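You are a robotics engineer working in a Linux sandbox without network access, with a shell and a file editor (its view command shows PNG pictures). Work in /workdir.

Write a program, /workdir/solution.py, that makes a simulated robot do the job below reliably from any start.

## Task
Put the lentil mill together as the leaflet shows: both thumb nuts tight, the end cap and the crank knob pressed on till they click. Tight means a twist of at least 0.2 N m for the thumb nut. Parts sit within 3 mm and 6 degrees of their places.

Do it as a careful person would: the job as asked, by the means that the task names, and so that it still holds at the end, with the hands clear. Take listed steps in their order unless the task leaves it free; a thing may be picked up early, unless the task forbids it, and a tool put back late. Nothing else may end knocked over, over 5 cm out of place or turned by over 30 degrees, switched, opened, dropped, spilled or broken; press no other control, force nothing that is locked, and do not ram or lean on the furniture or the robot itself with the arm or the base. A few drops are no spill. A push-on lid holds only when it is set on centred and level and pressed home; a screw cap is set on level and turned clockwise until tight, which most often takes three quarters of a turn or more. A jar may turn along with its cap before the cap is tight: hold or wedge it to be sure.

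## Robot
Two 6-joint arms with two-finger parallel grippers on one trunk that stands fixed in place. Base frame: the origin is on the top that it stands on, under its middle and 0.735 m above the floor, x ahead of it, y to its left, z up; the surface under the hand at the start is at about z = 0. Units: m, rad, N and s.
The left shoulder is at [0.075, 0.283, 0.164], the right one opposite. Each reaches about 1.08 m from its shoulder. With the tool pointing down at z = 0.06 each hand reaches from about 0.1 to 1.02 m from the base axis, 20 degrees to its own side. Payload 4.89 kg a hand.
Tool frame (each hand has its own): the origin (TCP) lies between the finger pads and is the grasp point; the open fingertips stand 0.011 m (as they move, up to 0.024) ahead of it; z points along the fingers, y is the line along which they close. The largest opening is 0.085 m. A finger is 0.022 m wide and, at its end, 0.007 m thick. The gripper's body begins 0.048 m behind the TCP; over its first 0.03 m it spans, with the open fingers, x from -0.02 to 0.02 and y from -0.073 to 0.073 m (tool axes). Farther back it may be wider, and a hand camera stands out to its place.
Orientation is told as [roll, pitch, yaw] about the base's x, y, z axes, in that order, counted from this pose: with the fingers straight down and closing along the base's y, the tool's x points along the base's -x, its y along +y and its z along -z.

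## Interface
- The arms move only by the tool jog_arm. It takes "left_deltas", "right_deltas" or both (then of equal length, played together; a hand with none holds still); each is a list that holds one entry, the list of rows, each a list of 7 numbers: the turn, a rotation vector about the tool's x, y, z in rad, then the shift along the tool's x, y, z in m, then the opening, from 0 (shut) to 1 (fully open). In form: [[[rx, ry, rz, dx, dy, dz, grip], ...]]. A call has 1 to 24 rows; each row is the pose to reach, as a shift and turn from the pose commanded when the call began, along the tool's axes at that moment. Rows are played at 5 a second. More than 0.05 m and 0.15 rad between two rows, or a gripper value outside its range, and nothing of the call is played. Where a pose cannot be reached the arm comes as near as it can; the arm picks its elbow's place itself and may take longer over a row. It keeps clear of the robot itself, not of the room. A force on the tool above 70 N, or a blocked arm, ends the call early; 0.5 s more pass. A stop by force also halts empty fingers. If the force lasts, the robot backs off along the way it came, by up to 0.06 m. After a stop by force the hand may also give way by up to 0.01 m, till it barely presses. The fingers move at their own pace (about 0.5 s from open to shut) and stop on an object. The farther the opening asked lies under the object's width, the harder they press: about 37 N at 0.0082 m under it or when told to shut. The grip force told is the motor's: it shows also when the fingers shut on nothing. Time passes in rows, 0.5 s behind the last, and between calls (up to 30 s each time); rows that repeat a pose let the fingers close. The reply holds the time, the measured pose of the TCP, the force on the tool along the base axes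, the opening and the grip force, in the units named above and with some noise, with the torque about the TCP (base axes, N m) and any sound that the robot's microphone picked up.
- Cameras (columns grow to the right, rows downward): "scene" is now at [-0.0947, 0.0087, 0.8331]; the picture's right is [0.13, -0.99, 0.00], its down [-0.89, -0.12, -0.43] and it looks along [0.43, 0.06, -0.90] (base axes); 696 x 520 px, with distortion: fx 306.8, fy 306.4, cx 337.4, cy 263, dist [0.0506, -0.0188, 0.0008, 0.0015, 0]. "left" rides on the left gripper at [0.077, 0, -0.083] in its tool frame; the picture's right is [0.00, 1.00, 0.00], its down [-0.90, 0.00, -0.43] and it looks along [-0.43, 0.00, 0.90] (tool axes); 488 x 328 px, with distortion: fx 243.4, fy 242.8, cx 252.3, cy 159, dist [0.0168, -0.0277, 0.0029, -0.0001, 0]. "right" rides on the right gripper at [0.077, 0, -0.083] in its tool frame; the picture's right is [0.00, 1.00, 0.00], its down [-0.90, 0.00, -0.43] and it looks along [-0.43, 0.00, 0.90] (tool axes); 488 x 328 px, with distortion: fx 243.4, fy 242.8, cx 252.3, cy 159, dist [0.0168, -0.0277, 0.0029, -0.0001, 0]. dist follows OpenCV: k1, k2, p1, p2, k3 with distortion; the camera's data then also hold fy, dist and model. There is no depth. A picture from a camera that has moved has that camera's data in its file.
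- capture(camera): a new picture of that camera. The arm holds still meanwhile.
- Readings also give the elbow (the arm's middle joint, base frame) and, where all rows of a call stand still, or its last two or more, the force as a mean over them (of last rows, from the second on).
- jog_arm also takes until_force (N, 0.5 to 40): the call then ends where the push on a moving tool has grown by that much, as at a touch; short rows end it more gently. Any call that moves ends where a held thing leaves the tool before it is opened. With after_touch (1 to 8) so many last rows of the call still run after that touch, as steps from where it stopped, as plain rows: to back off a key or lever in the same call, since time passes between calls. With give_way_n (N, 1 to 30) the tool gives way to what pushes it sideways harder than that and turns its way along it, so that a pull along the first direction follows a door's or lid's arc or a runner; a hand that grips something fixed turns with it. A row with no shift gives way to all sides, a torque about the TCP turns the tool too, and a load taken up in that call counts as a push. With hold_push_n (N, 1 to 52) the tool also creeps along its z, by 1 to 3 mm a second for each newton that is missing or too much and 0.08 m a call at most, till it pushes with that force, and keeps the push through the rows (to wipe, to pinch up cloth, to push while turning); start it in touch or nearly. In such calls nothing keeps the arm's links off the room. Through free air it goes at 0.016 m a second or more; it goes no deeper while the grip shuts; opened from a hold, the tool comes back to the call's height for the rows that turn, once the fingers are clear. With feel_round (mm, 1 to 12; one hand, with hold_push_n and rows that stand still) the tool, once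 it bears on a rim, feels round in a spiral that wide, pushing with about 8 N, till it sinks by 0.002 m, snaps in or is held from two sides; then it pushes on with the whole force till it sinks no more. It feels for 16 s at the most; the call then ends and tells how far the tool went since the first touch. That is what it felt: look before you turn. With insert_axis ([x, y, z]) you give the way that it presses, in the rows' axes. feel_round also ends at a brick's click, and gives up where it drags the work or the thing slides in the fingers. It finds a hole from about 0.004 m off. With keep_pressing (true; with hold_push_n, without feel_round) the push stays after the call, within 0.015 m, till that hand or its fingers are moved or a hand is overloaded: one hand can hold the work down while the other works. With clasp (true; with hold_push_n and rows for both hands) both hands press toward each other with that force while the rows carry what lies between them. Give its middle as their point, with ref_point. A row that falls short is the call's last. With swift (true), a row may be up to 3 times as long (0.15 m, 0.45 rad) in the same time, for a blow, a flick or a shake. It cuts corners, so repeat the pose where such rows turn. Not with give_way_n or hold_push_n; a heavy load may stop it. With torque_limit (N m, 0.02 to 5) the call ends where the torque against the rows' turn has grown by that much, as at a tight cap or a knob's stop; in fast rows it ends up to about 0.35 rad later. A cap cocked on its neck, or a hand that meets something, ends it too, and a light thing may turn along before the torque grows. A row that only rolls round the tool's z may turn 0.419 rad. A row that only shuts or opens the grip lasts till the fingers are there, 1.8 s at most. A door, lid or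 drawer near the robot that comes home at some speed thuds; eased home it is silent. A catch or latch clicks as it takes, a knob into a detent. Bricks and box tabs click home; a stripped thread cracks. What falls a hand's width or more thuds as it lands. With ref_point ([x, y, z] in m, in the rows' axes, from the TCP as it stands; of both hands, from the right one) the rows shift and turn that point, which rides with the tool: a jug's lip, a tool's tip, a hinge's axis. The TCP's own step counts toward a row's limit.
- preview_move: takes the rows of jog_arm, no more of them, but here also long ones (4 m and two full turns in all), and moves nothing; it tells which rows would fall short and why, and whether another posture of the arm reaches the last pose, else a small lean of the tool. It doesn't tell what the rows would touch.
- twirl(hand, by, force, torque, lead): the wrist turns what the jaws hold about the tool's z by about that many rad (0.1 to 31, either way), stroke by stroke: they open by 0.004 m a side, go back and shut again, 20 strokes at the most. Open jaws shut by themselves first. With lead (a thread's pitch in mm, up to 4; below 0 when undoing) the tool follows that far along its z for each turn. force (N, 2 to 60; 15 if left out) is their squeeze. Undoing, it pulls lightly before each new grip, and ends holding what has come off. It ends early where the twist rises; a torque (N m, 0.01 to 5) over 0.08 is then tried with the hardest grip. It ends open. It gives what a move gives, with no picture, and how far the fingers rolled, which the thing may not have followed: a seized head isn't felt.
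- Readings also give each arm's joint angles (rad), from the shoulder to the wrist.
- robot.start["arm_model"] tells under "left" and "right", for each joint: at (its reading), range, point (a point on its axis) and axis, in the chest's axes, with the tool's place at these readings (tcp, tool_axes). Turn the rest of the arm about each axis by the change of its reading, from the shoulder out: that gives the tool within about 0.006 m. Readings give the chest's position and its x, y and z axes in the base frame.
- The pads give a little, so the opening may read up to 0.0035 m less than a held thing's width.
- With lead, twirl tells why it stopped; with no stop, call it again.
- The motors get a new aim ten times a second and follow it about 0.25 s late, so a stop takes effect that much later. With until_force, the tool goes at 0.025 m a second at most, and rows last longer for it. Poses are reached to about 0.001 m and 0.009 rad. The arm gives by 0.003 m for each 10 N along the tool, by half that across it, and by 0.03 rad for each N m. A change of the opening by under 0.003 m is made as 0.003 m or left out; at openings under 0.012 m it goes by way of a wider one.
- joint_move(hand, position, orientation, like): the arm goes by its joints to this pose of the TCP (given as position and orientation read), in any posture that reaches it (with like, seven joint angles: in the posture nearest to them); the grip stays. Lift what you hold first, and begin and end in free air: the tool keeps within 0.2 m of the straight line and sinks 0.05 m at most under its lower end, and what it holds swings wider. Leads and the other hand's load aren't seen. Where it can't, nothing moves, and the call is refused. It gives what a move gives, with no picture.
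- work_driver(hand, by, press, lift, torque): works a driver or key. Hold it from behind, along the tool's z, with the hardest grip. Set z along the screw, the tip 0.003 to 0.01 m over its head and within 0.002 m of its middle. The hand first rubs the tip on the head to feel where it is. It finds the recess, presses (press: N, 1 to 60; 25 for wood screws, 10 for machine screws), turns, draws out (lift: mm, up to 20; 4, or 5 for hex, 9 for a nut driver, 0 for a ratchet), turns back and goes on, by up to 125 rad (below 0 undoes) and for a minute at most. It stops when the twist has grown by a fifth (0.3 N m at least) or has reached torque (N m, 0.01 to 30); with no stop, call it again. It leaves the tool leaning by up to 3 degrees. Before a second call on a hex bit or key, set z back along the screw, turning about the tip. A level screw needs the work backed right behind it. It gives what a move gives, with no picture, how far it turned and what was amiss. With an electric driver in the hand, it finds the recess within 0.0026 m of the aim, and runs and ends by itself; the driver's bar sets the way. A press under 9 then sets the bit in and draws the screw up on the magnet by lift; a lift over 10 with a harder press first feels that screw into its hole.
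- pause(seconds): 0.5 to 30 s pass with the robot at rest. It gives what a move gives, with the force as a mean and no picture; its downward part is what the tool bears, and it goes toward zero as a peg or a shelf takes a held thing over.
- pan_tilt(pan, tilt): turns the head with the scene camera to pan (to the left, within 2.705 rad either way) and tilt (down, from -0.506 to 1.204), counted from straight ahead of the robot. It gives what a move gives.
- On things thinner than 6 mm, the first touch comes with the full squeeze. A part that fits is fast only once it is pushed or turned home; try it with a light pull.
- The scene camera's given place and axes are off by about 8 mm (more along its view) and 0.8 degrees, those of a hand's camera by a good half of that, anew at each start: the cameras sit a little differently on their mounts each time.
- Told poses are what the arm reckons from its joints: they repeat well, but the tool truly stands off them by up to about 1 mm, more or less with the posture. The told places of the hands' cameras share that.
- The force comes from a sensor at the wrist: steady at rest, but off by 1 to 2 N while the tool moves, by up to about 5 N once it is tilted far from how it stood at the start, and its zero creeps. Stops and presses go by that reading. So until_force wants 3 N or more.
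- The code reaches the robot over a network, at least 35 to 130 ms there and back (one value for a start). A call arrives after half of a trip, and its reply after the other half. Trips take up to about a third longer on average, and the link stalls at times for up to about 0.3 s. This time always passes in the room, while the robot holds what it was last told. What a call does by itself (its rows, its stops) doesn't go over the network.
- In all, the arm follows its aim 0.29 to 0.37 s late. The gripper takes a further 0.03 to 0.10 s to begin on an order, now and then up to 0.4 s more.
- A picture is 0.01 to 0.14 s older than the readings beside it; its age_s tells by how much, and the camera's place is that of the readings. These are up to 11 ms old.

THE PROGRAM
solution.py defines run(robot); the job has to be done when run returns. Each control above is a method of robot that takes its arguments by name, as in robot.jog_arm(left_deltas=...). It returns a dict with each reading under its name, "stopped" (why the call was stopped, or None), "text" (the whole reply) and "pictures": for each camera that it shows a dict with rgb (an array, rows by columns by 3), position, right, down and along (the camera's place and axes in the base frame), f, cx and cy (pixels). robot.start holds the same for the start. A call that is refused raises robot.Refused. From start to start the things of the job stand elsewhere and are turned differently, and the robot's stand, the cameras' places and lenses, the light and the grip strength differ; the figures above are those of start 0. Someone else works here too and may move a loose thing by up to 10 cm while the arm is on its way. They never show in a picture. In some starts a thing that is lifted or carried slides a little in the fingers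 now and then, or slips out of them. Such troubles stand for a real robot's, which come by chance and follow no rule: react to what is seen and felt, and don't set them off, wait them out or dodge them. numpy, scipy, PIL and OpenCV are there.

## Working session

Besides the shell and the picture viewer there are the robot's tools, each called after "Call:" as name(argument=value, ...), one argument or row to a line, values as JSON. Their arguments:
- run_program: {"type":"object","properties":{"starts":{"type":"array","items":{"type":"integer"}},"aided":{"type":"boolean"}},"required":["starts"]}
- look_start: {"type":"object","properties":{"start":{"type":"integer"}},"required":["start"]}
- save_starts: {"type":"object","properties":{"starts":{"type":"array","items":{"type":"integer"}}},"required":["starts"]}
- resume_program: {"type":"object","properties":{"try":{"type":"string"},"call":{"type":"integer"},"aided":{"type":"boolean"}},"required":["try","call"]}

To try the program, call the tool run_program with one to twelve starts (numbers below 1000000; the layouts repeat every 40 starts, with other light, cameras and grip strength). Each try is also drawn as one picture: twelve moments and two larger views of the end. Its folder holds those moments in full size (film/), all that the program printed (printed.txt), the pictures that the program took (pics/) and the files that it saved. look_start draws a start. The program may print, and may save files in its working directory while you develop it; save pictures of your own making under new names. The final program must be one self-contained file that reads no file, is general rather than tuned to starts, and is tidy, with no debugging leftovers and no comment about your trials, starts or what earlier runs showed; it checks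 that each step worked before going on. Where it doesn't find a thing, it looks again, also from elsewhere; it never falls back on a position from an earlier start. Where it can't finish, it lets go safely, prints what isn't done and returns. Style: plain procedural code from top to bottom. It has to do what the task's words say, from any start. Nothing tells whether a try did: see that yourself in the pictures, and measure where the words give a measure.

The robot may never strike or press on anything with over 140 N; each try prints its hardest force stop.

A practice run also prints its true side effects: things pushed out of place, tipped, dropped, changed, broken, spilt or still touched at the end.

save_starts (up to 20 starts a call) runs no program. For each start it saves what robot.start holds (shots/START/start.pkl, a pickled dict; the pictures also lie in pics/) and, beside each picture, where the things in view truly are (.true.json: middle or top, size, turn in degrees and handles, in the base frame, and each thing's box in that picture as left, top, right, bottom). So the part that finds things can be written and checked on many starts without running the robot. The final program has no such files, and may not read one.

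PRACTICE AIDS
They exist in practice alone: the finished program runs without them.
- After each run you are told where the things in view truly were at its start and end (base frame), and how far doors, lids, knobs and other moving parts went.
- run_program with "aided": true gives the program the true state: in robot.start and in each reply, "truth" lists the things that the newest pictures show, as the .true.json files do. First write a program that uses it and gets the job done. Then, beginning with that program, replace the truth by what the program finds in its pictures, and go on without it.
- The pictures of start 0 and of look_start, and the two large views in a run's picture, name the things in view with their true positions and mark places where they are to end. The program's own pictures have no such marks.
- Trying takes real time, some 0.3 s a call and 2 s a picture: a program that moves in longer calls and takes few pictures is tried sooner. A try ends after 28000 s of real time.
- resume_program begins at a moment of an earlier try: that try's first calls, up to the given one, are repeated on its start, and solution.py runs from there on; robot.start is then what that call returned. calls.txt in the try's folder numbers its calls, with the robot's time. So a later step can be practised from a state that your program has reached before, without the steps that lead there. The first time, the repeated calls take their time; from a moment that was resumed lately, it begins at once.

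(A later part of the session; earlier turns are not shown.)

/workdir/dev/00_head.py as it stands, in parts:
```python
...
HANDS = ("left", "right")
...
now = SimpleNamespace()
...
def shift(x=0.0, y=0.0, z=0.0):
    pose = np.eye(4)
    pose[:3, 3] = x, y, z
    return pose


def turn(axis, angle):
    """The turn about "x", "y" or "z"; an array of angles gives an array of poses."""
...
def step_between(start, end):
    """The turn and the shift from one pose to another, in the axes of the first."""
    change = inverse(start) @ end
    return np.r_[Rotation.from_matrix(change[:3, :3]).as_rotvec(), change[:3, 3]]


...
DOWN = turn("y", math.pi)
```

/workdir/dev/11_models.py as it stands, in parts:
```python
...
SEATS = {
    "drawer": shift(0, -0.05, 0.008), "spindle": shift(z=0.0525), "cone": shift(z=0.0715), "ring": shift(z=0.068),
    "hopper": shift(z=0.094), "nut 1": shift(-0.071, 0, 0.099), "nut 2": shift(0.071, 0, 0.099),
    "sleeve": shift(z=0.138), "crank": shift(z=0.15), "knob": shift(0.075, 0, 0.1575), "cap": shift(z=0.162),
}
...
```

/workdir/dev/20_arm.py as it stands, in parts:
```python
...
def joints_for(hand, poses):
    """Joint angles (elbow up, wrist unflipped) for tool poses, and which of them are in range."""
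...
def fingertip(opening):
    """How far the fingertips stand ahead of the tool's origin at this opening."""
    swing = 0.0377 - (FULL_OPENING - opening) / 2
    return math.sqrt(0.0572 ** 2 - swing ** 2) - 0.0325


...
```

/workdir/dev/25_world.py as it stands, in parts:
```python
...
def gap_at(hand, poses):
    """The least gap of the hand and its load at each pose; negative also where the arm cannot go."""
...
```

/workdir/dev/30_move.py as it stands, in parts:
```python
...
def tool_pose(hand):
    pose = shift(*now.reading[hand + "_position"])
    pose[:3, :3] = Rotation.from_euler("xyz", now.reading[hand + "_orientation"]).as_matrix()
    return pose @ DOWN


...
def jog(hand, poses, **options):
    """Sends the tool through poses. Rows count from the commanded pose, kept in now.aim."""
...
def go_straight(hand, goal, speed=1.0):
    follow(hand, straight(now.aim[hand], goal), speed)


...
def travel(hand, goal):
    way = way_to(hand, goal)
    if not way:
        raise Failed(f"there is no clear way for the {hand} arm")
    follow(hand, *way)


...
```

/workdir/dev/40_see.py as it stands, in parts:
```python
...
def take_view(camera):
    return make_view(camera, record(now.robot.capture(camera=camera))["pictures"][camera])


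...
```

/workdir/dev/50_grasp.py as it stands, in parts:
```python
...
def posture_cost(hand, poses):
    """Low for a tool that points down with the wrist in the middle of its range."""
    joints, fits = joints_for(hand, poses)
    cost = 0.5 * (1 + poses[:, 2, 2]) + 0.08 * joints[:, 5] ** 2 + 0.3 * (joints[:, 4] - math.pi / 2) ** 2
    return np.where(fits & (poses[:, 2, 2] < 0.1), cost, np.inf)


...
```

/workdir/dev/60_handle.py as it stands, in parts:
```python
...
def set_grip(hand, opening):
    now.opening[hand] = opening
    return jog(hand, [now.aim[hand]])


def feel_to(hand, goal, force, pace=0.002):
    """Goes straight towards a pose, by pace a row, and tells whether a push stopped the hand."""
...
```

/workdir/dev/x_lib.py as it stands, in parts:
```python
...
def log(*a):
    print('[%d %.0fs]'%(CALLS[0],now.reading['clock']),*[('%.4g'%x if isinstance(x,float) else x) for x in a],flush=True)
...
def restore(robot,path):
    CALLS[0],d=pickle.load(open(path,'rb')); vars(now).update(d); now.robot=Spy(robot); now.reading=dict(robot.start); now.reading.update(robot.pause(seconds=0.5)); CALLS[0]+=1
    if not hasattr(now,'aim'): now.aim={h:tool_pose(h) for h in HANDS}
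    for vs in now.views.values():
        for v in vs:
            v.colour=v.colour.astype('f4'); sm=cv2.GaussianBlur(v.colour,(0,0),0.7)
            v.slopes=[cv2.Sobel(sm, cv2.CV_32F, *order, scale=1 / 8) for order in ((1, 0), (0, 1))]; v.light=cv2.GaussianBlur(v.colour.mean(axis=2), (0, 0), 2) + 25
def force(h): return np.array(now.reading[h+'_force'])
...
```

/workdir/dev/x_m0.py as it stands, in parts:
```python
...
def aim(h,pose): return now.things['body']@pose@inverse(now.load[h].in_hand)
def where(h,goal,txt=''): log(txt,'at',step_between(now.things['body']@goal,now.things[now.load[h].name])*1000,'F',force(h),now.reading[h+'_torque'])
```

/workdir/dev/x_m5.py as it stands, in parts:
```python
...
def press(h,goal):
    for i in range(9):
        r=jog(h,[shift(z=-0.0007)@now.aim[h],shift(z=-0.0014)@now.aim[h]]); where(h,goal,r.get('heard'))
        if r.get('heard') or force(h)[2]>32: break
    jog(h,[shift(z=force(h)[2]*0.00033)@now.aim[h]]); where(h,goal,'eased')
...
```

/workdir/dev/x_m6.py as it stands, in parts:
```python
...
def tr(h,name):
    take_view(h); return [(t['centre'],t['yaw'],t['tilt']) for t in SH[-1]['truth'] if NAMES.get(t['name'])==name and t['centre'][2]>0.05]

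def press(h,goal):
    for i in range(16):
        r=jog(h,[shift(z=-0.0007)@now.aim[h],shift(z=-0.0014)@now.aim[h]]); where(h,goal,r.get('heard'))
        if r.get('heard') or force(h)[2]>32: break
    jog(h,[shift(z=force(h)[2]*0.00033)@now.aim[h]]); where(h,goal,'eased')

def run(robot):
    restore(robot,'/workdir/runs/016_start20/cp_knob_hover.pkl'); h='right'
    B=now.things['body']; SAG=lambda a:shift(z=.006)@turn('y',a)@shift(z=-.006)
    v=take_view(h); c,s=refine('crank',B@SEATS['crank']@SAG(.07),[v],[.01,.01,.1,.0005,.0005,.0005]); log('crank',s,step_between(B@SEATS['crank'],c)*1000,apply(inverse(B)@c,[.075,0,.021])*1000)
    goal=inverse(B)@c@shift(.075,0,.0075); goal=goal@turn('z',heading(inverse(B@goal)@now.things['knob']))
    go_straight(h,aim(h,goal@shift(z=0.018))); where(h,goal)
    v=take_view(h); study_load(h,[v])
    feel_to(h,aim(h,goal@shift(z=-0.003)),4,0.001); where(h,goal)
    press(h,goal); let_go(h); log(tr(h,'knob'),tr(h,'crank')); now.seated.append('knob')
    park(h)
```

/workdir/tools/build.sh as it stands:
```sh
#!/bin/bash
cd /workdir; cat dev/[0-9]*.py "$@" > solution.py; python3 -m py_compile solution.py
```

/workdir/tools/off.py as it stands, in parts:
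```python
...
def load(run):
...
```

Call:
resume_program(
  try="016_start20",
  call=269,
  aided=true,
)

```text
start 20: the program ran to its end; ended at 742 s after 27 calls; force stops 0; side effects: none; picture: runs/018_start20/film.png
truly, at the start (base frame, m): mill body middle [0.323, 0.014, 0.056], turned -86.0 degrees; flour drawer middle [0.345, 0.394, 0.031], turned 89.0 degrees; mill spindle middle [0.34, 0.22, 0.071], turned -90.0 degrees; grinding cone middle [0.21, 0.287, 0.022], turned -14.0 degrees; grinding ring middle [0.235, 0.382, 0.023], turned -93.0 degrees; mill hopper middle [0.442, -0.332, 0.032], turned -103.0 degrees; spacer sleeve middle [0.275, -0.281, 0.016], turned 179.0 degrees; mill crank middle [0.336, -0.288, 0.021], turned -97.0 degrees; thumb nut middle [0.218, -0.151, 0.023], turned 3.0 degrees; thumb nut middle [0.443, -0.096, 0.013], turned 100.0 degrees; spindle end cap middle [0.282, -0.49, 0.01], turned 149.0 degrees; wooden crank knob middle [0.321, -0.152, 0.024], turned 17.0 degrees; lentil mill leaflet middle [0.617, 0.006, 0.133], turned -89.0 degrees; mill parts board middle [0.34, 0.3, 0.013], turned -90.0 degrees; mill parts board middle [0.331, -0.291, 0.005], turned -97.0 degrees
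truly, at the end (base frame, m): mill body middle [0.323, 0.014, 0.056], turned -86.0 degrees; flour drawer middle [0.324, 0.014, 0.029], turned -86.0 degrees; grinding ring middle [0.343, 0.015, 0.081], turned -147.0 degrees; mill hopper middle [0.343, 0.016, 0.116], turned -86.0 degrees; mill crank middle [0.346, -0.021, 0.159], turned -85.0 degrees; thumb nut middle [0.338, 0.086, 0.112], turned -60.0 degrees; thumb nut middle [0.347, -0.055, 0.112], turned 107.0 degrees; spindle end cap middle [0.343, 0.016, 0.173], turned -130.0 degrees; wooden crank knob middle [0.35, -0.061, 0.174], turned 36.0 degrees; mill parts board middle [0.34, 0.3, 0.013], turned -90.0 degrees; mill parts board middle [0.331, -0.291, 0.005], turned -97.0 degrees; napkin middle [0.281, -0.594, 0.022], its own corners [[0.389, -0.596, 0.006], [0.291, -0.558, 0.001], [0.171, -0.568, 0.001], [0.26, -0.652, 0.001]], 16% lying open
[271 708s] crank 0.5412 [-0.04 70.33 -1.99 -0.45  0.11 -0.01] [ 75.84  -0.04 165.67]
[272 711s] err [-1.22  1.21  6.56 -0.1  -0.34  0.48]
[272 711s]  at [-6.13 -0.38 -2.88 -0.34 -0.59 17.81] F [-1.6 -1.7  2.4] [0.3, -0.34, -0.07]
[273 711s] load knob 0.5408 [-0.34  3.33 -2.09 -0.24  0.15 -0.53] [9.91 9.04 9.43 0.54 0.14 0.69]
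   <274 jog_arm> stopped in row 12 (right hand): touch
[274 714s]  at [-5.82  1.01  1.13  0.31 -0.29  8.96] F [-1.3 -2.   2.2] [0.27, -0.3, -0.13]
[275 715s] None at [-5.82  1.01  1.13 -0.57  0.35  8.05] F [-1.5 -2.   2.1] [0.28, -0.31, -0.1]
[276 716s] None at [-5.53  1.13  1.17  0.15 -0.55  5.98] F [-1.6 -1.6  2.4] [0.27, -0.32, -0.1]
[277 718s] None at [-5.53  1.13  1.17  0.2  -0.66  4.98] F [-1.7 -1.6  2.8] [0.32, -0.36, -0.07]
[278 719s] None at [-5.78  1.07  2.13  0.15 -0.45  3.07] F [-1.5 -2.1  3.1] [0.35, -0.37, -0.12]
[279 720s] None at [-5.47  1.25  3.16  0.13 -0.49  2.47] F [-1.4 -2.5  3.4] [0.31, -0.31, -0.12]
[280 721s] None at [-4.97  1.38  1.23 -0.09 -0.75  1.49] F [-1.2 -2.8  5. ] [0.31, -0.28, -0.11]
[281 722s] None at [-5.2   3.46  1.21 -0.33 -1.02 -0.15] F [-1.1 -3.8  6.5] [0.32, -0.27, -0.12]
[282 723s] None at [-4.64  3.71  1.27 -0.42 -1.5  -1.01] F [-1.6 -3.6  7. ] [0.25, -0.21, -0.05]
[283 724s] None at [-5.5   4.55  4.16 -0.27 -1.89 -1.78] F [-0.7 -5.8  8.4] [0.25, -0.22, -0.08]
[284 726s] None at [-5.9   7.61  3.14 -1.01 -1.93 -2.9 ] F [-1.4 -5.1 10.4] [0.23, -0.22, 0.02]
[285 727s] None at [-5.35  7.85  3.2  -1.14 -2.11 -3.48] F [-1.6 -5.7 12.1] [0.26, -0.21, 0.04]
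[286 728s] None at [-5.23  8.95  2.22 -1.27 -2.22 -4.35] F [-1.5 -5.4 13.1] [0.23, -0.18, 0.01]
[287 729s] None at [-5.99 10.9   4.13 -1.72 -2.7  -5.17] F [-1.9 -5.6 14.6] [0.2, -0.15, 0.07]
[288 730s] None at [-6.88 11.68  6.03 -1.58 -2.73 -6.26] F [-1.1 -7.8 15.7] [0.14, -0.11, 0.02]
[289 731s] None at [-1.92 10.51  3.58 -1.41 -2.66 -6.91] F [-0.3 -8.6 18.3] [0.29, -0.05, -0.04]
[290 732s] None at [-0.13 10.24  3.78 -1.36 -2.91 -7.5 ] F [-0.8 -8.3 19.9] [0.38, -0.03, -0.02]
[291 733s] eased at [-4.51  6.08  4.28 -1.38 -2.39 -5.  ] F [-1.3 -4.8  6.3] [0.15, -0.21, -0.02]
[293 737s] err [-0.   -0.    0.    0.38  0.12  0.57]
[295 737s] [([0.35, -0.061, 0.174], 36.0, 4)] [([0.346, -0.021, 0.159], -85.0, 4)]
[296 742s] err [-2.01  7.    2.01 -0.5  -0.5   1.2 ]
```

```bash
cd /workdir && python3 - <<'EOF'
s=open('/workdir/dev/x_m5.py').read()
open('/workdir/dev/x_m6.py','w').write(s[:s.index('def run(')].replace('range(9)','range(16)')+'''
def run(robot):
    restore(robot,'/workdir/runs/016_start20/cp_knob_hover.pkl'); h='right'; CALLS[0]=297; now.load[h]=None; now.aim={k:tool_pose(k) for k in HANDS}
    B=now.things['body']; SAG=lambda a:shift(z=.006)@turn('y',a)@shift(z=-.006)
    K=now.things['knob']=B@SEATS['crank']@turn('z',.02)@SAG(.07)@shift(.075,0,.009); now.opening[h]=0
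    top=K@shift(z=.04); P=top@turn('z',math.pi/2)@DOWN@shift(z=-fingertip(0))
    travel(h,P@shift(z=-0.012)); f0=force(h)
    feel_to(h,P@shift(z=0.004),4,0.001)
    for i in range(22):
        r=jog(h,[now.aim[h]@shift(z=.0007),now.aim[h]@shift(z=.0014)]); log(r.get('heard'),step_between(P,tool_pose(h))[3:]*1000,force(h)-f0)
        if r.get('heard') or force(h)[2]>34: break
    jog(h,[P@shift(z=-0.003),P@shift(z=-0.01)]); log(tr(h,'knob'),tr(h,'crank'))
''')
EOF
tools/build.sh dev/x_lib.py dev/x_m0.py dev/x_m6.py
```

```text
(no output)
```

Call:
resume_program(
  try="018_start20",
  call=296,
  aided=true,
)

```text
start 20: the program ran to its end; ended at 766 s after 17 calls; force stops 0; side effects: none; picture: runs/019_start20/film.png
truly, at the start (base frame, m): mill body middle [0.323, 0.014, 0.056], turned -86.0 degrees; flour drawer middle [0.345, 0.394, 0.031], turned 89.0 degrees; mill spindle middle [0.34, 0.22, 0.071], turned -90.0 degrees; grinding cone middle [0.21, 0.287, 0.022], turned -14.0 degrees; grinding ring middle [0.235, 0.382, 0.023], turned -93.0 degrees; mill hopper middle [0.442, -0.332, 0.032], turned -103.0 degrees; spacer sleeve middle [0.275, -0.281, 0.016], turned 179.0 degrees; mill crank middle [0.336, -0.288, 0.021], turned -97.0 degrees; thumb nut middle [0.218, -0.151, 0.023], turned 3.0 degrees; thumb nut middle [0.443, -0.096, 0.013], turned 100.0 degrees; spindle end cap middle [0.282, -0.49, 0.01], turned 149.0 degrees; wooden crank knob middle [0.321, -0.152, 0.024], turned 17.0 degrees; lentil mill leaflet middle [0.617, 0.006, 0.133], turned -89.0 degrees; mill parts board middle [0.34, 0.3, 0.013], turned -90.0 degrees; mill parts board middle [0.331, -0.291, 0.005], turned -97.0 degrees
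truly, at the end (base frame, m): mill body middle [0.323, 0.014, 0.056], turned -86.0 degrees; flour drawer middle [0.324, 0.014, 0.029], turned -86.0 degrees; mill spindle middle [0.343, 0.016, 0.113], turned -144.0 degrees; grinding cone middle [0.343, 0.016, 0.083], turned -24.0 degrees; grinding ring middle [0.343, 0.016, 0.081], turned -147.0 degrees; mill hopper middle [0.343, 0.016, 0.116], turned -86.0 degrees; spacer sleeve middle [0.343, 0.016, 0.144], turned -131.0 degrees; mill crank middle [0.347, -0.022, 0.159], turned -84.0 degrees; thumb nut middle [0.338, 0.087, 0.112], turned -60.0 degrees; thumb nut middle [0.347, -0.055, 0.112], turned 107.0 degrees; spindle end cap middle [0.343, 0.016, 0.174], turned -129.0 degrees; wooden crank knob middle [0.351, -0.061, 0.172], turned 36.0 degrees; lentil mill leaflet middle [0.617, 0.006, 0.133], turned -89.0 degrees; mill parts board middle [0.331, -0.291, 0.005], turned -97.0 degrees; mill parts board middle [0.34, 0.3, 0.013], turned -90.0 degrees
[298 748s] err [-0.67 -6.11 -6.46  0.38  0.17 -1.02]
[300 753s] None [-0.19 -0.56  3.97] [ 0.5 -0.3  3.4]
[301 754s] None [-0.4  -0.49  4.27] [ 0.6 -0.7  4.4]
[302 755s] None [-0.15 -0.05  5.51] [ 0.5 -1.1  5.9]
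[303 756s] None [-0.23 -0.32  6.39] [ 0.9 -1.5  7.5]
[304 758s] None [-0.39 -0.77  6.86] [ 0.6 -3.1  9.4]
[305 759s] None [-0.29 -0.9   7.35] [ 1.  -5.4 11.6]
[306 760s] None [-0.47 -1.16  8.04] [ 0.9 -6.3 14.2]
[307 761s] None [-0.64 -1.52  8.61] [ 0.6 -6.6 16.8]
[308 762s] None [-1.17 -1.28  8.83] [ 1.  -8.2 17.7]
[309 763s] None [-1.67 -1.37  9.52] [ 0.9 -8.9 20.4]
   <310 jog_arm> heard: snap, pop
[310 764s] snap, pop [-1.07 -1.44 11.32] [ 2.1 -8.1 20.1]
[313 766s] [([0.351, -0.061, 0.172], 36.0, 5)] [([0.347, -0.022, 0.159], -84.0, 5)]
```

```bash
cd /workdir
python3 - <<'EOF'
s=open('/workdir/dev/x_m5.py').read()
open('/workdir/dev/x_m6.py','w').write(s[:s.index('def run(')].replace('range(9)','range(16)')+'''
def run(robot):
    restore(robot,'/workdir/runs/016_start20/cp_knob_hover.pkl'); h='right'; CALLS[0]=297; now.load[h]=None; now.aim={k:tool_pose(k) for k in HANDS}
    B=now.things['body']; SAG=lambda a:shift(z=.006)@turn('y',a)@shift(z=-.006)
    C=now.things['crank']=B@SEATS['crank']@turn('z',.02)@SAG(.07); now.things['knob']=C@shift(.075,0,.009); now.opening[h]=0.06
    P=np.array([C@shift(.075,0,.0255)@turn('z',a)@turn('y',-math.pi/2)@turn('z',s*math.pi/2)@shift(z=0.006-fingertip(.049)) for a in np.radians(np.arange(-120,121,15)) for s in(1,-1)])
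    g=np.minimum(gap_at(h,P),gap_at(h,P@shift(z=-.04))); c=posture_cost(h,P@turn('x',0))
    log(g*1000,c)
    c=np.where(g>0.002,0.3*(joints_for(h,P)[0][:,4]-1.57)**2+.08*joints_for(h,P)[0][:,5]**2,9); P=P[c.argmin()]; log(c.argmin(),joints_for(h,P[None])[0])
    travel(h,P@shift(z=-0.04)); take_view(h); f0=force(h)
    feel_to(h,P,4,0.003); log(step_between(P,tool_pose(h))*1000); take_view(h)
    for w in (0.052,0.047,0.043,0.0):
        r=set_grip(h,w); log(r.get('heard'),r[h+'_gripper_width'],r[h+'_gripper_force'],force(h)-f0)
        if r.get('heard'): break
    take_view(h); set_grip(h,0.06)
    go_straight(h,P@shift(z=-0.04),0.5); log(tr(h,'knob'),tr(h,'crank'),tr(h,'cap'))
''')
EOF
tools/build.sh dev/x_lib.py dev/x_m0.py dev/x_m6.py
```

```text
(no output)
```

Call:
resume_program(
  try="018_start20",
  call=296,
  aided=true,
)

```text
start 20: the program crashed; ended at 743 s after 1 calls; force stops 0; side effects: none; picture: runs/020_start20/film.png
truly, at the start (base frame, m): mill body middle [0.323, 0.014, 0.056], turned -86.0 degrees; flour drawer middle [0.345, 0.394, 0.031], turned 89.0 degrees; mill spindle middle [0.34, 0.22, 0.071], turned -90.0 degrees; grinding cone middle [0.21, 0.287, 0.022], turned -14.0 degrees; grinding ring middle [0.235, 0.382, 0.023], turned -93.0 degrees; mill hopper middle [0.442, -0.332, 0.032], turned -103.0 degrees; spacer sleeve middle [0.275, -0.281, 0.016], turned 179.0 degrees; mill crank middle [0.336, -0.288, 0.021], turned -97.0 degrees; thumb nut middle [0.218, -0.151, 0.023], turned 3.0 degrees; thumb nut middle [0.443, -0.096, 0.013], turned 100.0 degrees; spindle end cap middle [0.282, -0.49, 0.01], turned 149.0 degrees; wooden crank knob middle [0.321, -0.152, 0.024], turned 17.0 degrees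; lentil mill leaflet middle [0.617, 0.006, 0.133], turned -89.0 degrees; mill parts board middle [0.34, 0.3, 0.013], turned -90.0 degrees; mill parts board middle [0.331, -0.291, 0.005], turned -97.0 degrees
truly, at the end (base frame, m): mill body middle [0.323, 0.014, 0.056], turned -86.0 degrees; flour drawer middle [0.324, 0.014, 0.029], turned -86.0 degrees; grinding ring middle [0.343, 0.015, 0.081], turned -147.0 degrees; mill hopper middle [0.343, 0.016, 0.116], turned -86.0 degrees; mill crank middle [0.346, -0.021, 0.159], turned -85.0 degrees; thumb nut middle [0.338, 0.086, 0.112], turned -60.0 degrees; thumb nut middle [0.347, -0.055, 0.112], turned 107.0 degrees; spindle end cap middle [0.343, 0.016, 0.173], turned -130.0 degrees; wooden crank knob middle [0.35, -0.061, 0.174], turned 36.0 degrees; mill parts board middle [0.34, 0.3, 0.013], turned -90.0 degrees; mill parts board middle [0.331, -0.291, 0.005], turned -97.0 degrees; napkin middle [0.281, -0.594, 0.022], its own corners [[0.389, -0.596, 0.006], [0.291, -0.558, 0.001], [0.171, -0.568, 0.001], [0.26, -0.652, 0.001]], 16% lying open
[297 743s] [-1000.   -1000.   -1000.   -1000.   -1000.   -1000.   -1000.   -1000.   -1000.   -1000.   -1000.   -1000.   -1000.   -1000.   -1000.   -1000.   -1000.   -1000.      -0.36    -0.36    -0.38    -0.38
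   -20.28   -20.28   -64.66   -64.66   -78.99   -78.99   -80.73   -80.73   -77.44   -77.44   -57.17   -57.17] [ inf  inf  inf  inf  inf  inf  inf  inf  inf  inf  inf  inf  inf  inf  inf  inf  inf  inf 1.1  1.19 0.99 1.06 0.9  0.95 0.82 0.86 0.76 0.8  0.71 0.75 0.68 0.71 0.67 0.7 ]
[297 743s] 0 [[1.16 0.36 2.18 1.9  3.1  0.69]]
Traceback (most recent call last):
  File "solution.py", line 1181, in run
    travel(h,P@shift(z=-0.04)); take_view(h); f0=force(h)
    ~~~~~~^^^^^^^^^^^^^^^^^^^^
  File "solution.py", line 613, in travel
    raise Failed(f"there is no clear way for the {hand} arm")
<run_path>.Failed: there is no clear way for the right arm
```

```bash
cd /workdir && wc -l dev/*.py tools/* && cat tools/build.sh
```

```text
    97 dev/00_head.py
    88 dev/10_solid.py
    80 dev/11_models.py
    26 dev/12_rest.py
   124 dev/20_arm.py
    72 dev/25_world.py
   134 dev/30_move.py
   193 dev/40_see.py
    78 dev/45_look.py
   103 dev/50_grasp.py
    75 dev/60_handle.py
    49 dev/base.py
    19 dev/ex1.py
    28 dev/ex2.py
    21 dev/ex3.py
    10 dev/kin0.py
    55 dev/x_data.py
    40 dev/x_lib.py
    44 dev/x_m0.py
    69 dev/x_m1.py
    24 dev/x_m2.py
     9 dev/x_m3.py
    44 dev/x_m4.py
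    29 dev/x_m5.py
    33 dev/x_m6.py
    21 dev/x_prev.py
    47 dev/x_survey.py
     2 tools/build.sh
    17 tools/closeups.py
    39 tools/dims.py
    22 tools/fitbody.py
    53 tools/fitparts.py
    22 tools/geo.py
    25 tools/mont.py
     4 tools/mounts.pkl
     4 tools/mounts2.pkl
    36 tools/off.py
    15 tools/t1.py
    19 tools/t2.py
     3 tools/t3.py
    13 tools/t4.py
    16 tools/t5.py
    15 tools/tab.py
    13 tools/tab2.py
  1930 total
#!/bin/bash
cd /workdir; cat dev/[0-9]*.py "$@" > solution.py; python3 -m py_compile solution.py
```

```bash
cd /workdir && cat dev/00_head.py dev/10_solid.py dev/11_models.py dev/12_rest.py
```

```text
"""Assembles the lentil mill: drawer, spindle, cone, ring, hopper, nuts, sleeve, crank, knob, cap.

Every part is described by a small solid model. The models are matched to the hand cameras'
pictures to find the parts, and they serve as obstacles when grasps and routes are chosen.
Lengths are in metres unless a name or a comment says mm; a pose is a 4 x 4 matrix.
"""
import functools
import itertools
import math
from types import SimpleNamespace

import cv2
import numpy as np
from scipy import ndimage
from scipy.spatial import ConvexHull
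from scipy.spatial.transform import Rotation

MM = 0.001
HANDS = ("left", "right")

# What the program knows while it runs.
now = SimpleNamespace()


class Failed(Exception):
    """A step did not work."""


# ---------------------------------------------------------------------------------------------
# Poses
# ---------------------------------------------------------------------------------------------

def shift(x=0.0, y=0.0, z=0.0):
    pose = np.eye(4)
    pose[:3, 3] = x, y, z
    return pose


def turn(axis, angle):
    """The turn about "x", "y" or "z"; an array of angles gives an array of poses."""
    angle = np.asarray(angle, float)
    i, j = {"x": (1, 2), "y": (2, 0), "z": (0, 1)}[axis]
    pose = np.broadcast_to(np.eye(4), angle.shape + (4, 4)).copy()
    pose[..., i, i] = pose[..., j, j] = np.cos(angle)
    pose[..., j, i] = np.sin(angle)
    pose[..., i, j] = -np.sin(angle)
    return pose


def nudge(step):
    """The pose of a step: a rotation vector and then a shift."""
    pose = shift(*step[3:6])
    pose[:3, :3] = Rotation.from_rotvec(step[:3]).as_matrix()
    return pose


def inverse(pose):
    return np.linalg.inv(pose)


def step_between(start, end):
    """The turn and the shift from one pose to another, in the axes of the first."""
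    change = inverse(start) @ end
    return np.r_[Rotation.from_matrix(change[:3, :3]).as_rotvec(), change[:3, 3]]


def apply(pose, points):
    return np.asarray(points) @ pose[:3, :3].T + pose[:3, 3]


def unit(vectors):
    return vectors / (np.linalg.norm(vectors, axis=-1, keepdims=True) + 1e-12)


def wrap(angle, period=2 * math.pi):
    return (angle + period / 2) % period - period / 2


def heading(pose):
    return math.atan2(pose[1, 0], pose[0, 0])


def lean(pose):
    """The angle between a pose's z and the vertical."""
    return math.acos(min(1.0, max(-1.0, pose[2, 2])))


def straight(start, end, spacing=0.01):
    """Poses along the straight way from start to end, both included."""
    step = step_between(start, end)
    count = max(1, math.ceil(max(np.linalg.norm(step[3:]), 0.2 * np.linalg.norm(step[:3])) / spacing))
    return np.array([start @ nudge(step * k / count) for k in range(count + 1)])


DOWN = turn("y", math.pi)


# ---------------------------------------------------------------------------------------------
# Solid models. Sizes in this section are in mm.
# ---------------------------------------------------------------------------------------------

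def circle(radius, x=0.0, y=0.0, sides=24, phase=0.0):
    angles = phase + np.arange(sides) * 2 * math.pi / sides
    return np.c_[x + radius * np.cos(angles), y + radius * np.sin(angles)]


def hexagon(across_flats):
    """A hexagon with two of its flats facing along x."""
    return circle(across_flats / math.sqrt(3), sides=6, phase=math.pi / 6)


def rectangle(x0, x1, y0, y1):
    return np.array([(x0, y0), (x1, y0), (x1, y1), (x0, y1)], float)


def level(outline, z):
    return np.c_[outline, np.full(len(outline), float(z))]


def prism(outline, z0, z1):
    return np.vstack([level(outline, z0), level(outline, z1)])


def block(x0, x1, y0, y1, z0, z1):
    return prism(rectangle(x0, x1, y0, y1), z0, z1)


def lathe(*profile, x=0.0, y=0.0):
    """A convex solid of revolution through (radius, height) pairs."""
    return np.vstack([level(circle(radius, x, y), z) for radius, z in profile])


def lying(solid):
    """The solid with its y and z exchanged."""
    return solid[:, [0, 2, 1]]


def on_top(outline, z):
    return level(outline, z), (0, 0, 1)


def underneath(outline, z):
    return level(outline, z), (0, 0, -1)


def model(solids, marks=(), spacing=1.5, symmetry=1, reversible=False, grips=()):
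    """A thing made of convex solids, with marks: outlines on its faces, such as rims of holes.

    It holds points along all edges (with the normals of the two faces that meet there), the
    planes of each solid, and a box or cylinder round each solid.
    """
    edges, planes, bounds, volumes = [], [], [], []
    for corners in solids:
        hull = ConvexHull(corners)
        volumes.append(hull.volume)
        normals = hull.equations[:, :3]
        for face, (triangle, neighbours) in enumerate(zip(hull.simplices, hull.neighbors)):
            for k, neighbour in enumerate(neighbours):
                if neighbour > face and normals[face] @ normals[neighbour] < 0.9999:
                    edges.append((*corners[np.delete(triangle, k)], normals[face], normals[neighbour]))
        planes.append(np.unique(hull.equations.round(4), axis=0) * [1, 1, 1, MM])
        low, high = corners.min(axis=0), corners.max(axis=0)
        middle, half = (low + high) / 2, (high - low) / 2
        reach = np.linalg.norm((corners - middle)[:, :2], axis=1).max()
        is_round = reach < 1.17 * half[:2].min()
        bounds.append((middle * MM, (np.array([reach, reach, half[2]]) if is_round else half) * MM, is_round))
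    for outline, normal in marks:
        edges += [(a, b, normal, normal) for a, b in zip(outline, np.roll(outline, 1, axis=0))]
    start, end, first, second = np.array(edges, float).transpose(1, 0, 2)
    length = np.linalg.norm(end - start, axis=1)
    count = np.maximum(1, np.round(length / spacing)).astype(int)
    edge = np.repeat(np.arange(len(count)), count)
    share = np.concatenate([(np.arange(n) + 0.5) / n for n in count])
    bend = (first * second).sum(axis=1)
    corners = np.vstack(solids) * MM
    return SimpleNamespace(
        points=(start[edge] + share[:, None] * (end - start)[edge]) * MM, tangents=unit(end - start)[edge],
        first=first[edge], second=second[edge], sharp=((bend < 0.8) | (bend > 0.9999))[edge],
        lengths=(length / count)[edge] * MM, planes=np.vstack(planes),
        plane_starts=np.cumsum([0] + [len(p) for p in planes[:-1]]), bounds=bounds,
        corners=corners[ConvexHull(corners).vertices], middle=(corners.min(axis=0) + corners.max(axis=0)) / 2,
        radius=np.linalg.norm(np.ptp(corners, axis=0)) / 2, weight_at=np.average([b[0] for b in bounds], 0, volumes),
        symmetry=symmetry, reversible=reversible, grips=grips)


def grip(width, low, high, step, half=0.0, x=0.0, y=0.0, first=0.0):
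    """Where fingers can hold a part: on two sides a width apart, from height low to high.

    They may close along the part's y turned by first plus any multiple of step (degrees). Flat
    sides reach half to either side of (x, y); round ones are touched along a line.
    """
    return SimpleNamespace(width=width * MM, centre=np.array([x, y, (low + high) / 2]) * MM,
                           half=np.array([half, (high - low) / 2]) * MM,
                           turns=np.radians(np.arange(first, first + 360, step)))


# Each frame has z up as assembled. The body's x runs from stud to stud, its y away from the slot.
# The symmetry is the number of turns about z that leave a part as it is (ROUND for any turn).
ROUND = 24
MODELS = {
    "body": model(
        [block(-95, 95, -100, 60, 0, 6), block(-85, 85, -50, 50, 6, 68.4), prism(hexagon(60), 68.4, 76.6),
         *[lathe((7.9, 68.4), (7.9, 94.3), x=x) for x in (-71, 71)],
         *[lathe((3, 94.3), (3, 111.3), x=x) for x in (-71, 71)]],
        [on_top(hexagon(50.7), 76.6), (lying(level(rectangle(-28.6, 28.6, 6, 52.6), -50)), (0, -1, 0))],
        spacing=3, symmetry=1),
    "drawer": model(
        [block(-28, 28, 0, 88, 0, 36), block(-30, 30, -6.7, 0, 0, 41.7), lying(lathe((4, -14), (4, -6.7), y=24)),
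         lying(lathe((6.3, -25.6), (7.8, -24.1), (7.8, -15.6), (6.3, -14.1), y=24))],
        [on_top(rectangle(-23.8, 23.8, 4.2, 83.8), 36)], spacing=2.5, symmetry=1,
        grips=[grip(56, 4, 36, 180, half=14, y=y, first=90) for y in (19, 44)]),
    "spindle": model(
        [lathe((4, 0), (4, 15)), lathe((8, 15), (8, 19)), prism(hexagon(9), 19, 109.3),
         lathe((3.4, 109.3), (3.4, 121), (2.4, 122))], symmetry=6,
        grips=[grip(9, z - 12, z + 12, 60, half=2.5, first=30) for z in (95, 65)]),
    "cone": model(
        [lathe((16.5, 0), (16.5, 9.4), (9.7, 23.2))], [on_top(hexagon(9.2), 23.2), underneath(hexagon(9.6), 0)],
        symmetry=6, grips=[grip(33, 0, 9.4, 15)]),
    "ring": model(
        [prism(hexagon(50), 0, 26)], [on_top(circle(21.4), 26), underneath(circle(21.4), 0)],
        spacing=2, symmetry=6, reversible=True, grips=[grip(50, 10, 26, 60, half=14, first=30)]),
    "hopper": model(
        [prism([(83, 12), (28, 28), (-28, 28), (-83, 12), (-83, -12), (-28, -28), (28, -28), (83, -12)], 0, 5),
         lathe((24.8, 5), (34, 28), (34, 44))],
        [on_top(circle(30.3), 44), on_top(circle(10.8), 44), on_top(circle(7), 44),
         on_top(circle(3.2, 71, sides=12), 5), on_top(circle(3.2, -71, sides=12), 5)],
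        spacing=2.5, symmetry=2, grips=[grip(68, 28, 44, 15)]),
    "nut": model(
        [lathe((7, 0), (7, 14.5)), lathe((12.4, 14.5), (12.4, 24), (10.8, 26.5))], [underneath(circle(3.8), 0)],
        symmetry=ROUND, grips=[grip(24.6, 14.5, 24.5, 15), grip(14, 0, 12, 15)]),
    "sleeve": model(
        [lathe((9, 0), (9, 12))], [on_top(circle(5.9), 12), underneath(circle(5.9), 0)],
        symmetry=ROUND, reversible=True, grips=[grip(18, 0, 12, 15)]),
    "crank": model(
        [lathe((10, 0), (10, 12)), block(0, 75, -5.9, 5.9, 0, 6.8), lathe((9, 0), (9, 7.4), x=75),
         lathe((3.8, 7.4), (3.8, 21), x=75)], [on_top(hexagon(9.5), 12), underneath(hexagon(9.5), 0)],
        symmetry=1, grips=[grip(20, 0, 12, 15)]),
    "knob": model(
        [lathe((9, 0), (9.2, 20)), lathe((8.2, 14.2), (13.6, 24), (13.6, 34), (9, 40))], [underneath(circle(4.2), 0)],
        symmetry=ROUND, grips=[grip(27, 24, 34, 15)]),
    "cap": model(
        [lathe((8, 0), (8, 16), (5, 19))], [underneath(circle(4), 0)], symmetry=ROUND, grips=[grip(16, 0, 16, 15)]),
    "holder": model([lathe((13, 0), (13, 15))], symmetry=ROUND),
    "board": model([block(-135, 135, -150, 150, 0, 10)], spacing=6, symmetry=2),
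    "leaflet": model(
        [np.array([(x, y, z) for x in (-210, 210) for y, z in ((0, 0), (134, 265), (193, 0))], float)], spacing=6),
}

# Where each part belongs, in the body's frame.
SEATS = {
    "drawer": shift(0, -0.05, 0.008), "spindle": shift(z=0.0525), "cone": shift(z=0.0715), "ring": shift(z=0.068),
    "hopper": shift(z=0.094), "nut 1": shift(-0.071, 0, 0.099), "nut 2": shift(0.071, 0, 0.099),
    "sleeve": shift(z=0.138), "crank": shift(z=0.15), "knob": shift(0.075, 0, 0.1575), "cap": shift(z=0.162),
}


def kind_of(name):
    """Things of one kind are named by the kind and a number, as "nut 2"."""
    return name.split()[0]


def model_of(name):
    return MODELS[kind_of(name)]


def alike(name, pose):
    """All poses in which a part is as it is at this one."""
    shape = model_of(name)
    poses = pose @ turn("z", np.arange(shape.symmetry) * 2 * math.pi / shape.symmetry)
    if shape.reversible:
        poses = np.concatenate([poses, poses @ shift(z=2 * shape.middle[2]) @ turn("x", math.pi)])
    return poses


@functools.cache
def rests_of(kind):
    """The ways in which a kind of part can rest with its middle over the origin, upright first."""
    shape = MODELS[kind]
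    hull = ConvexHull(shape.corners)
    rests = [shift(*-shape.middle[:2])]
    for plane in hull.equations[np.argsort(-hull.equations[:, 3])]:
        down, height = plane[:3], -(plane[:3] @ shape.weight_at + plane[3])
        foot = shape.weight_at + (height - 1e-7) * down
        known = np.concatenate([alike(kind, rest)[:, 2, :3] for rest in rests])
        if (hull.equations @ [*foot, 1]).max() > 0 or any((known @ -down > 0.85) & (abs(known[:, 2] + down[2]) < 0.1)):
            continue
        pose = turn("y", -math.acos(np.clip(-down[2], -1, 1))) @ turn("z", -math.atan2(-down[1], -down[0]))
        rests.append(shift(*-apply(pose, shape.middle)[:2], -plane[3]) @ pose)
    return rests
```

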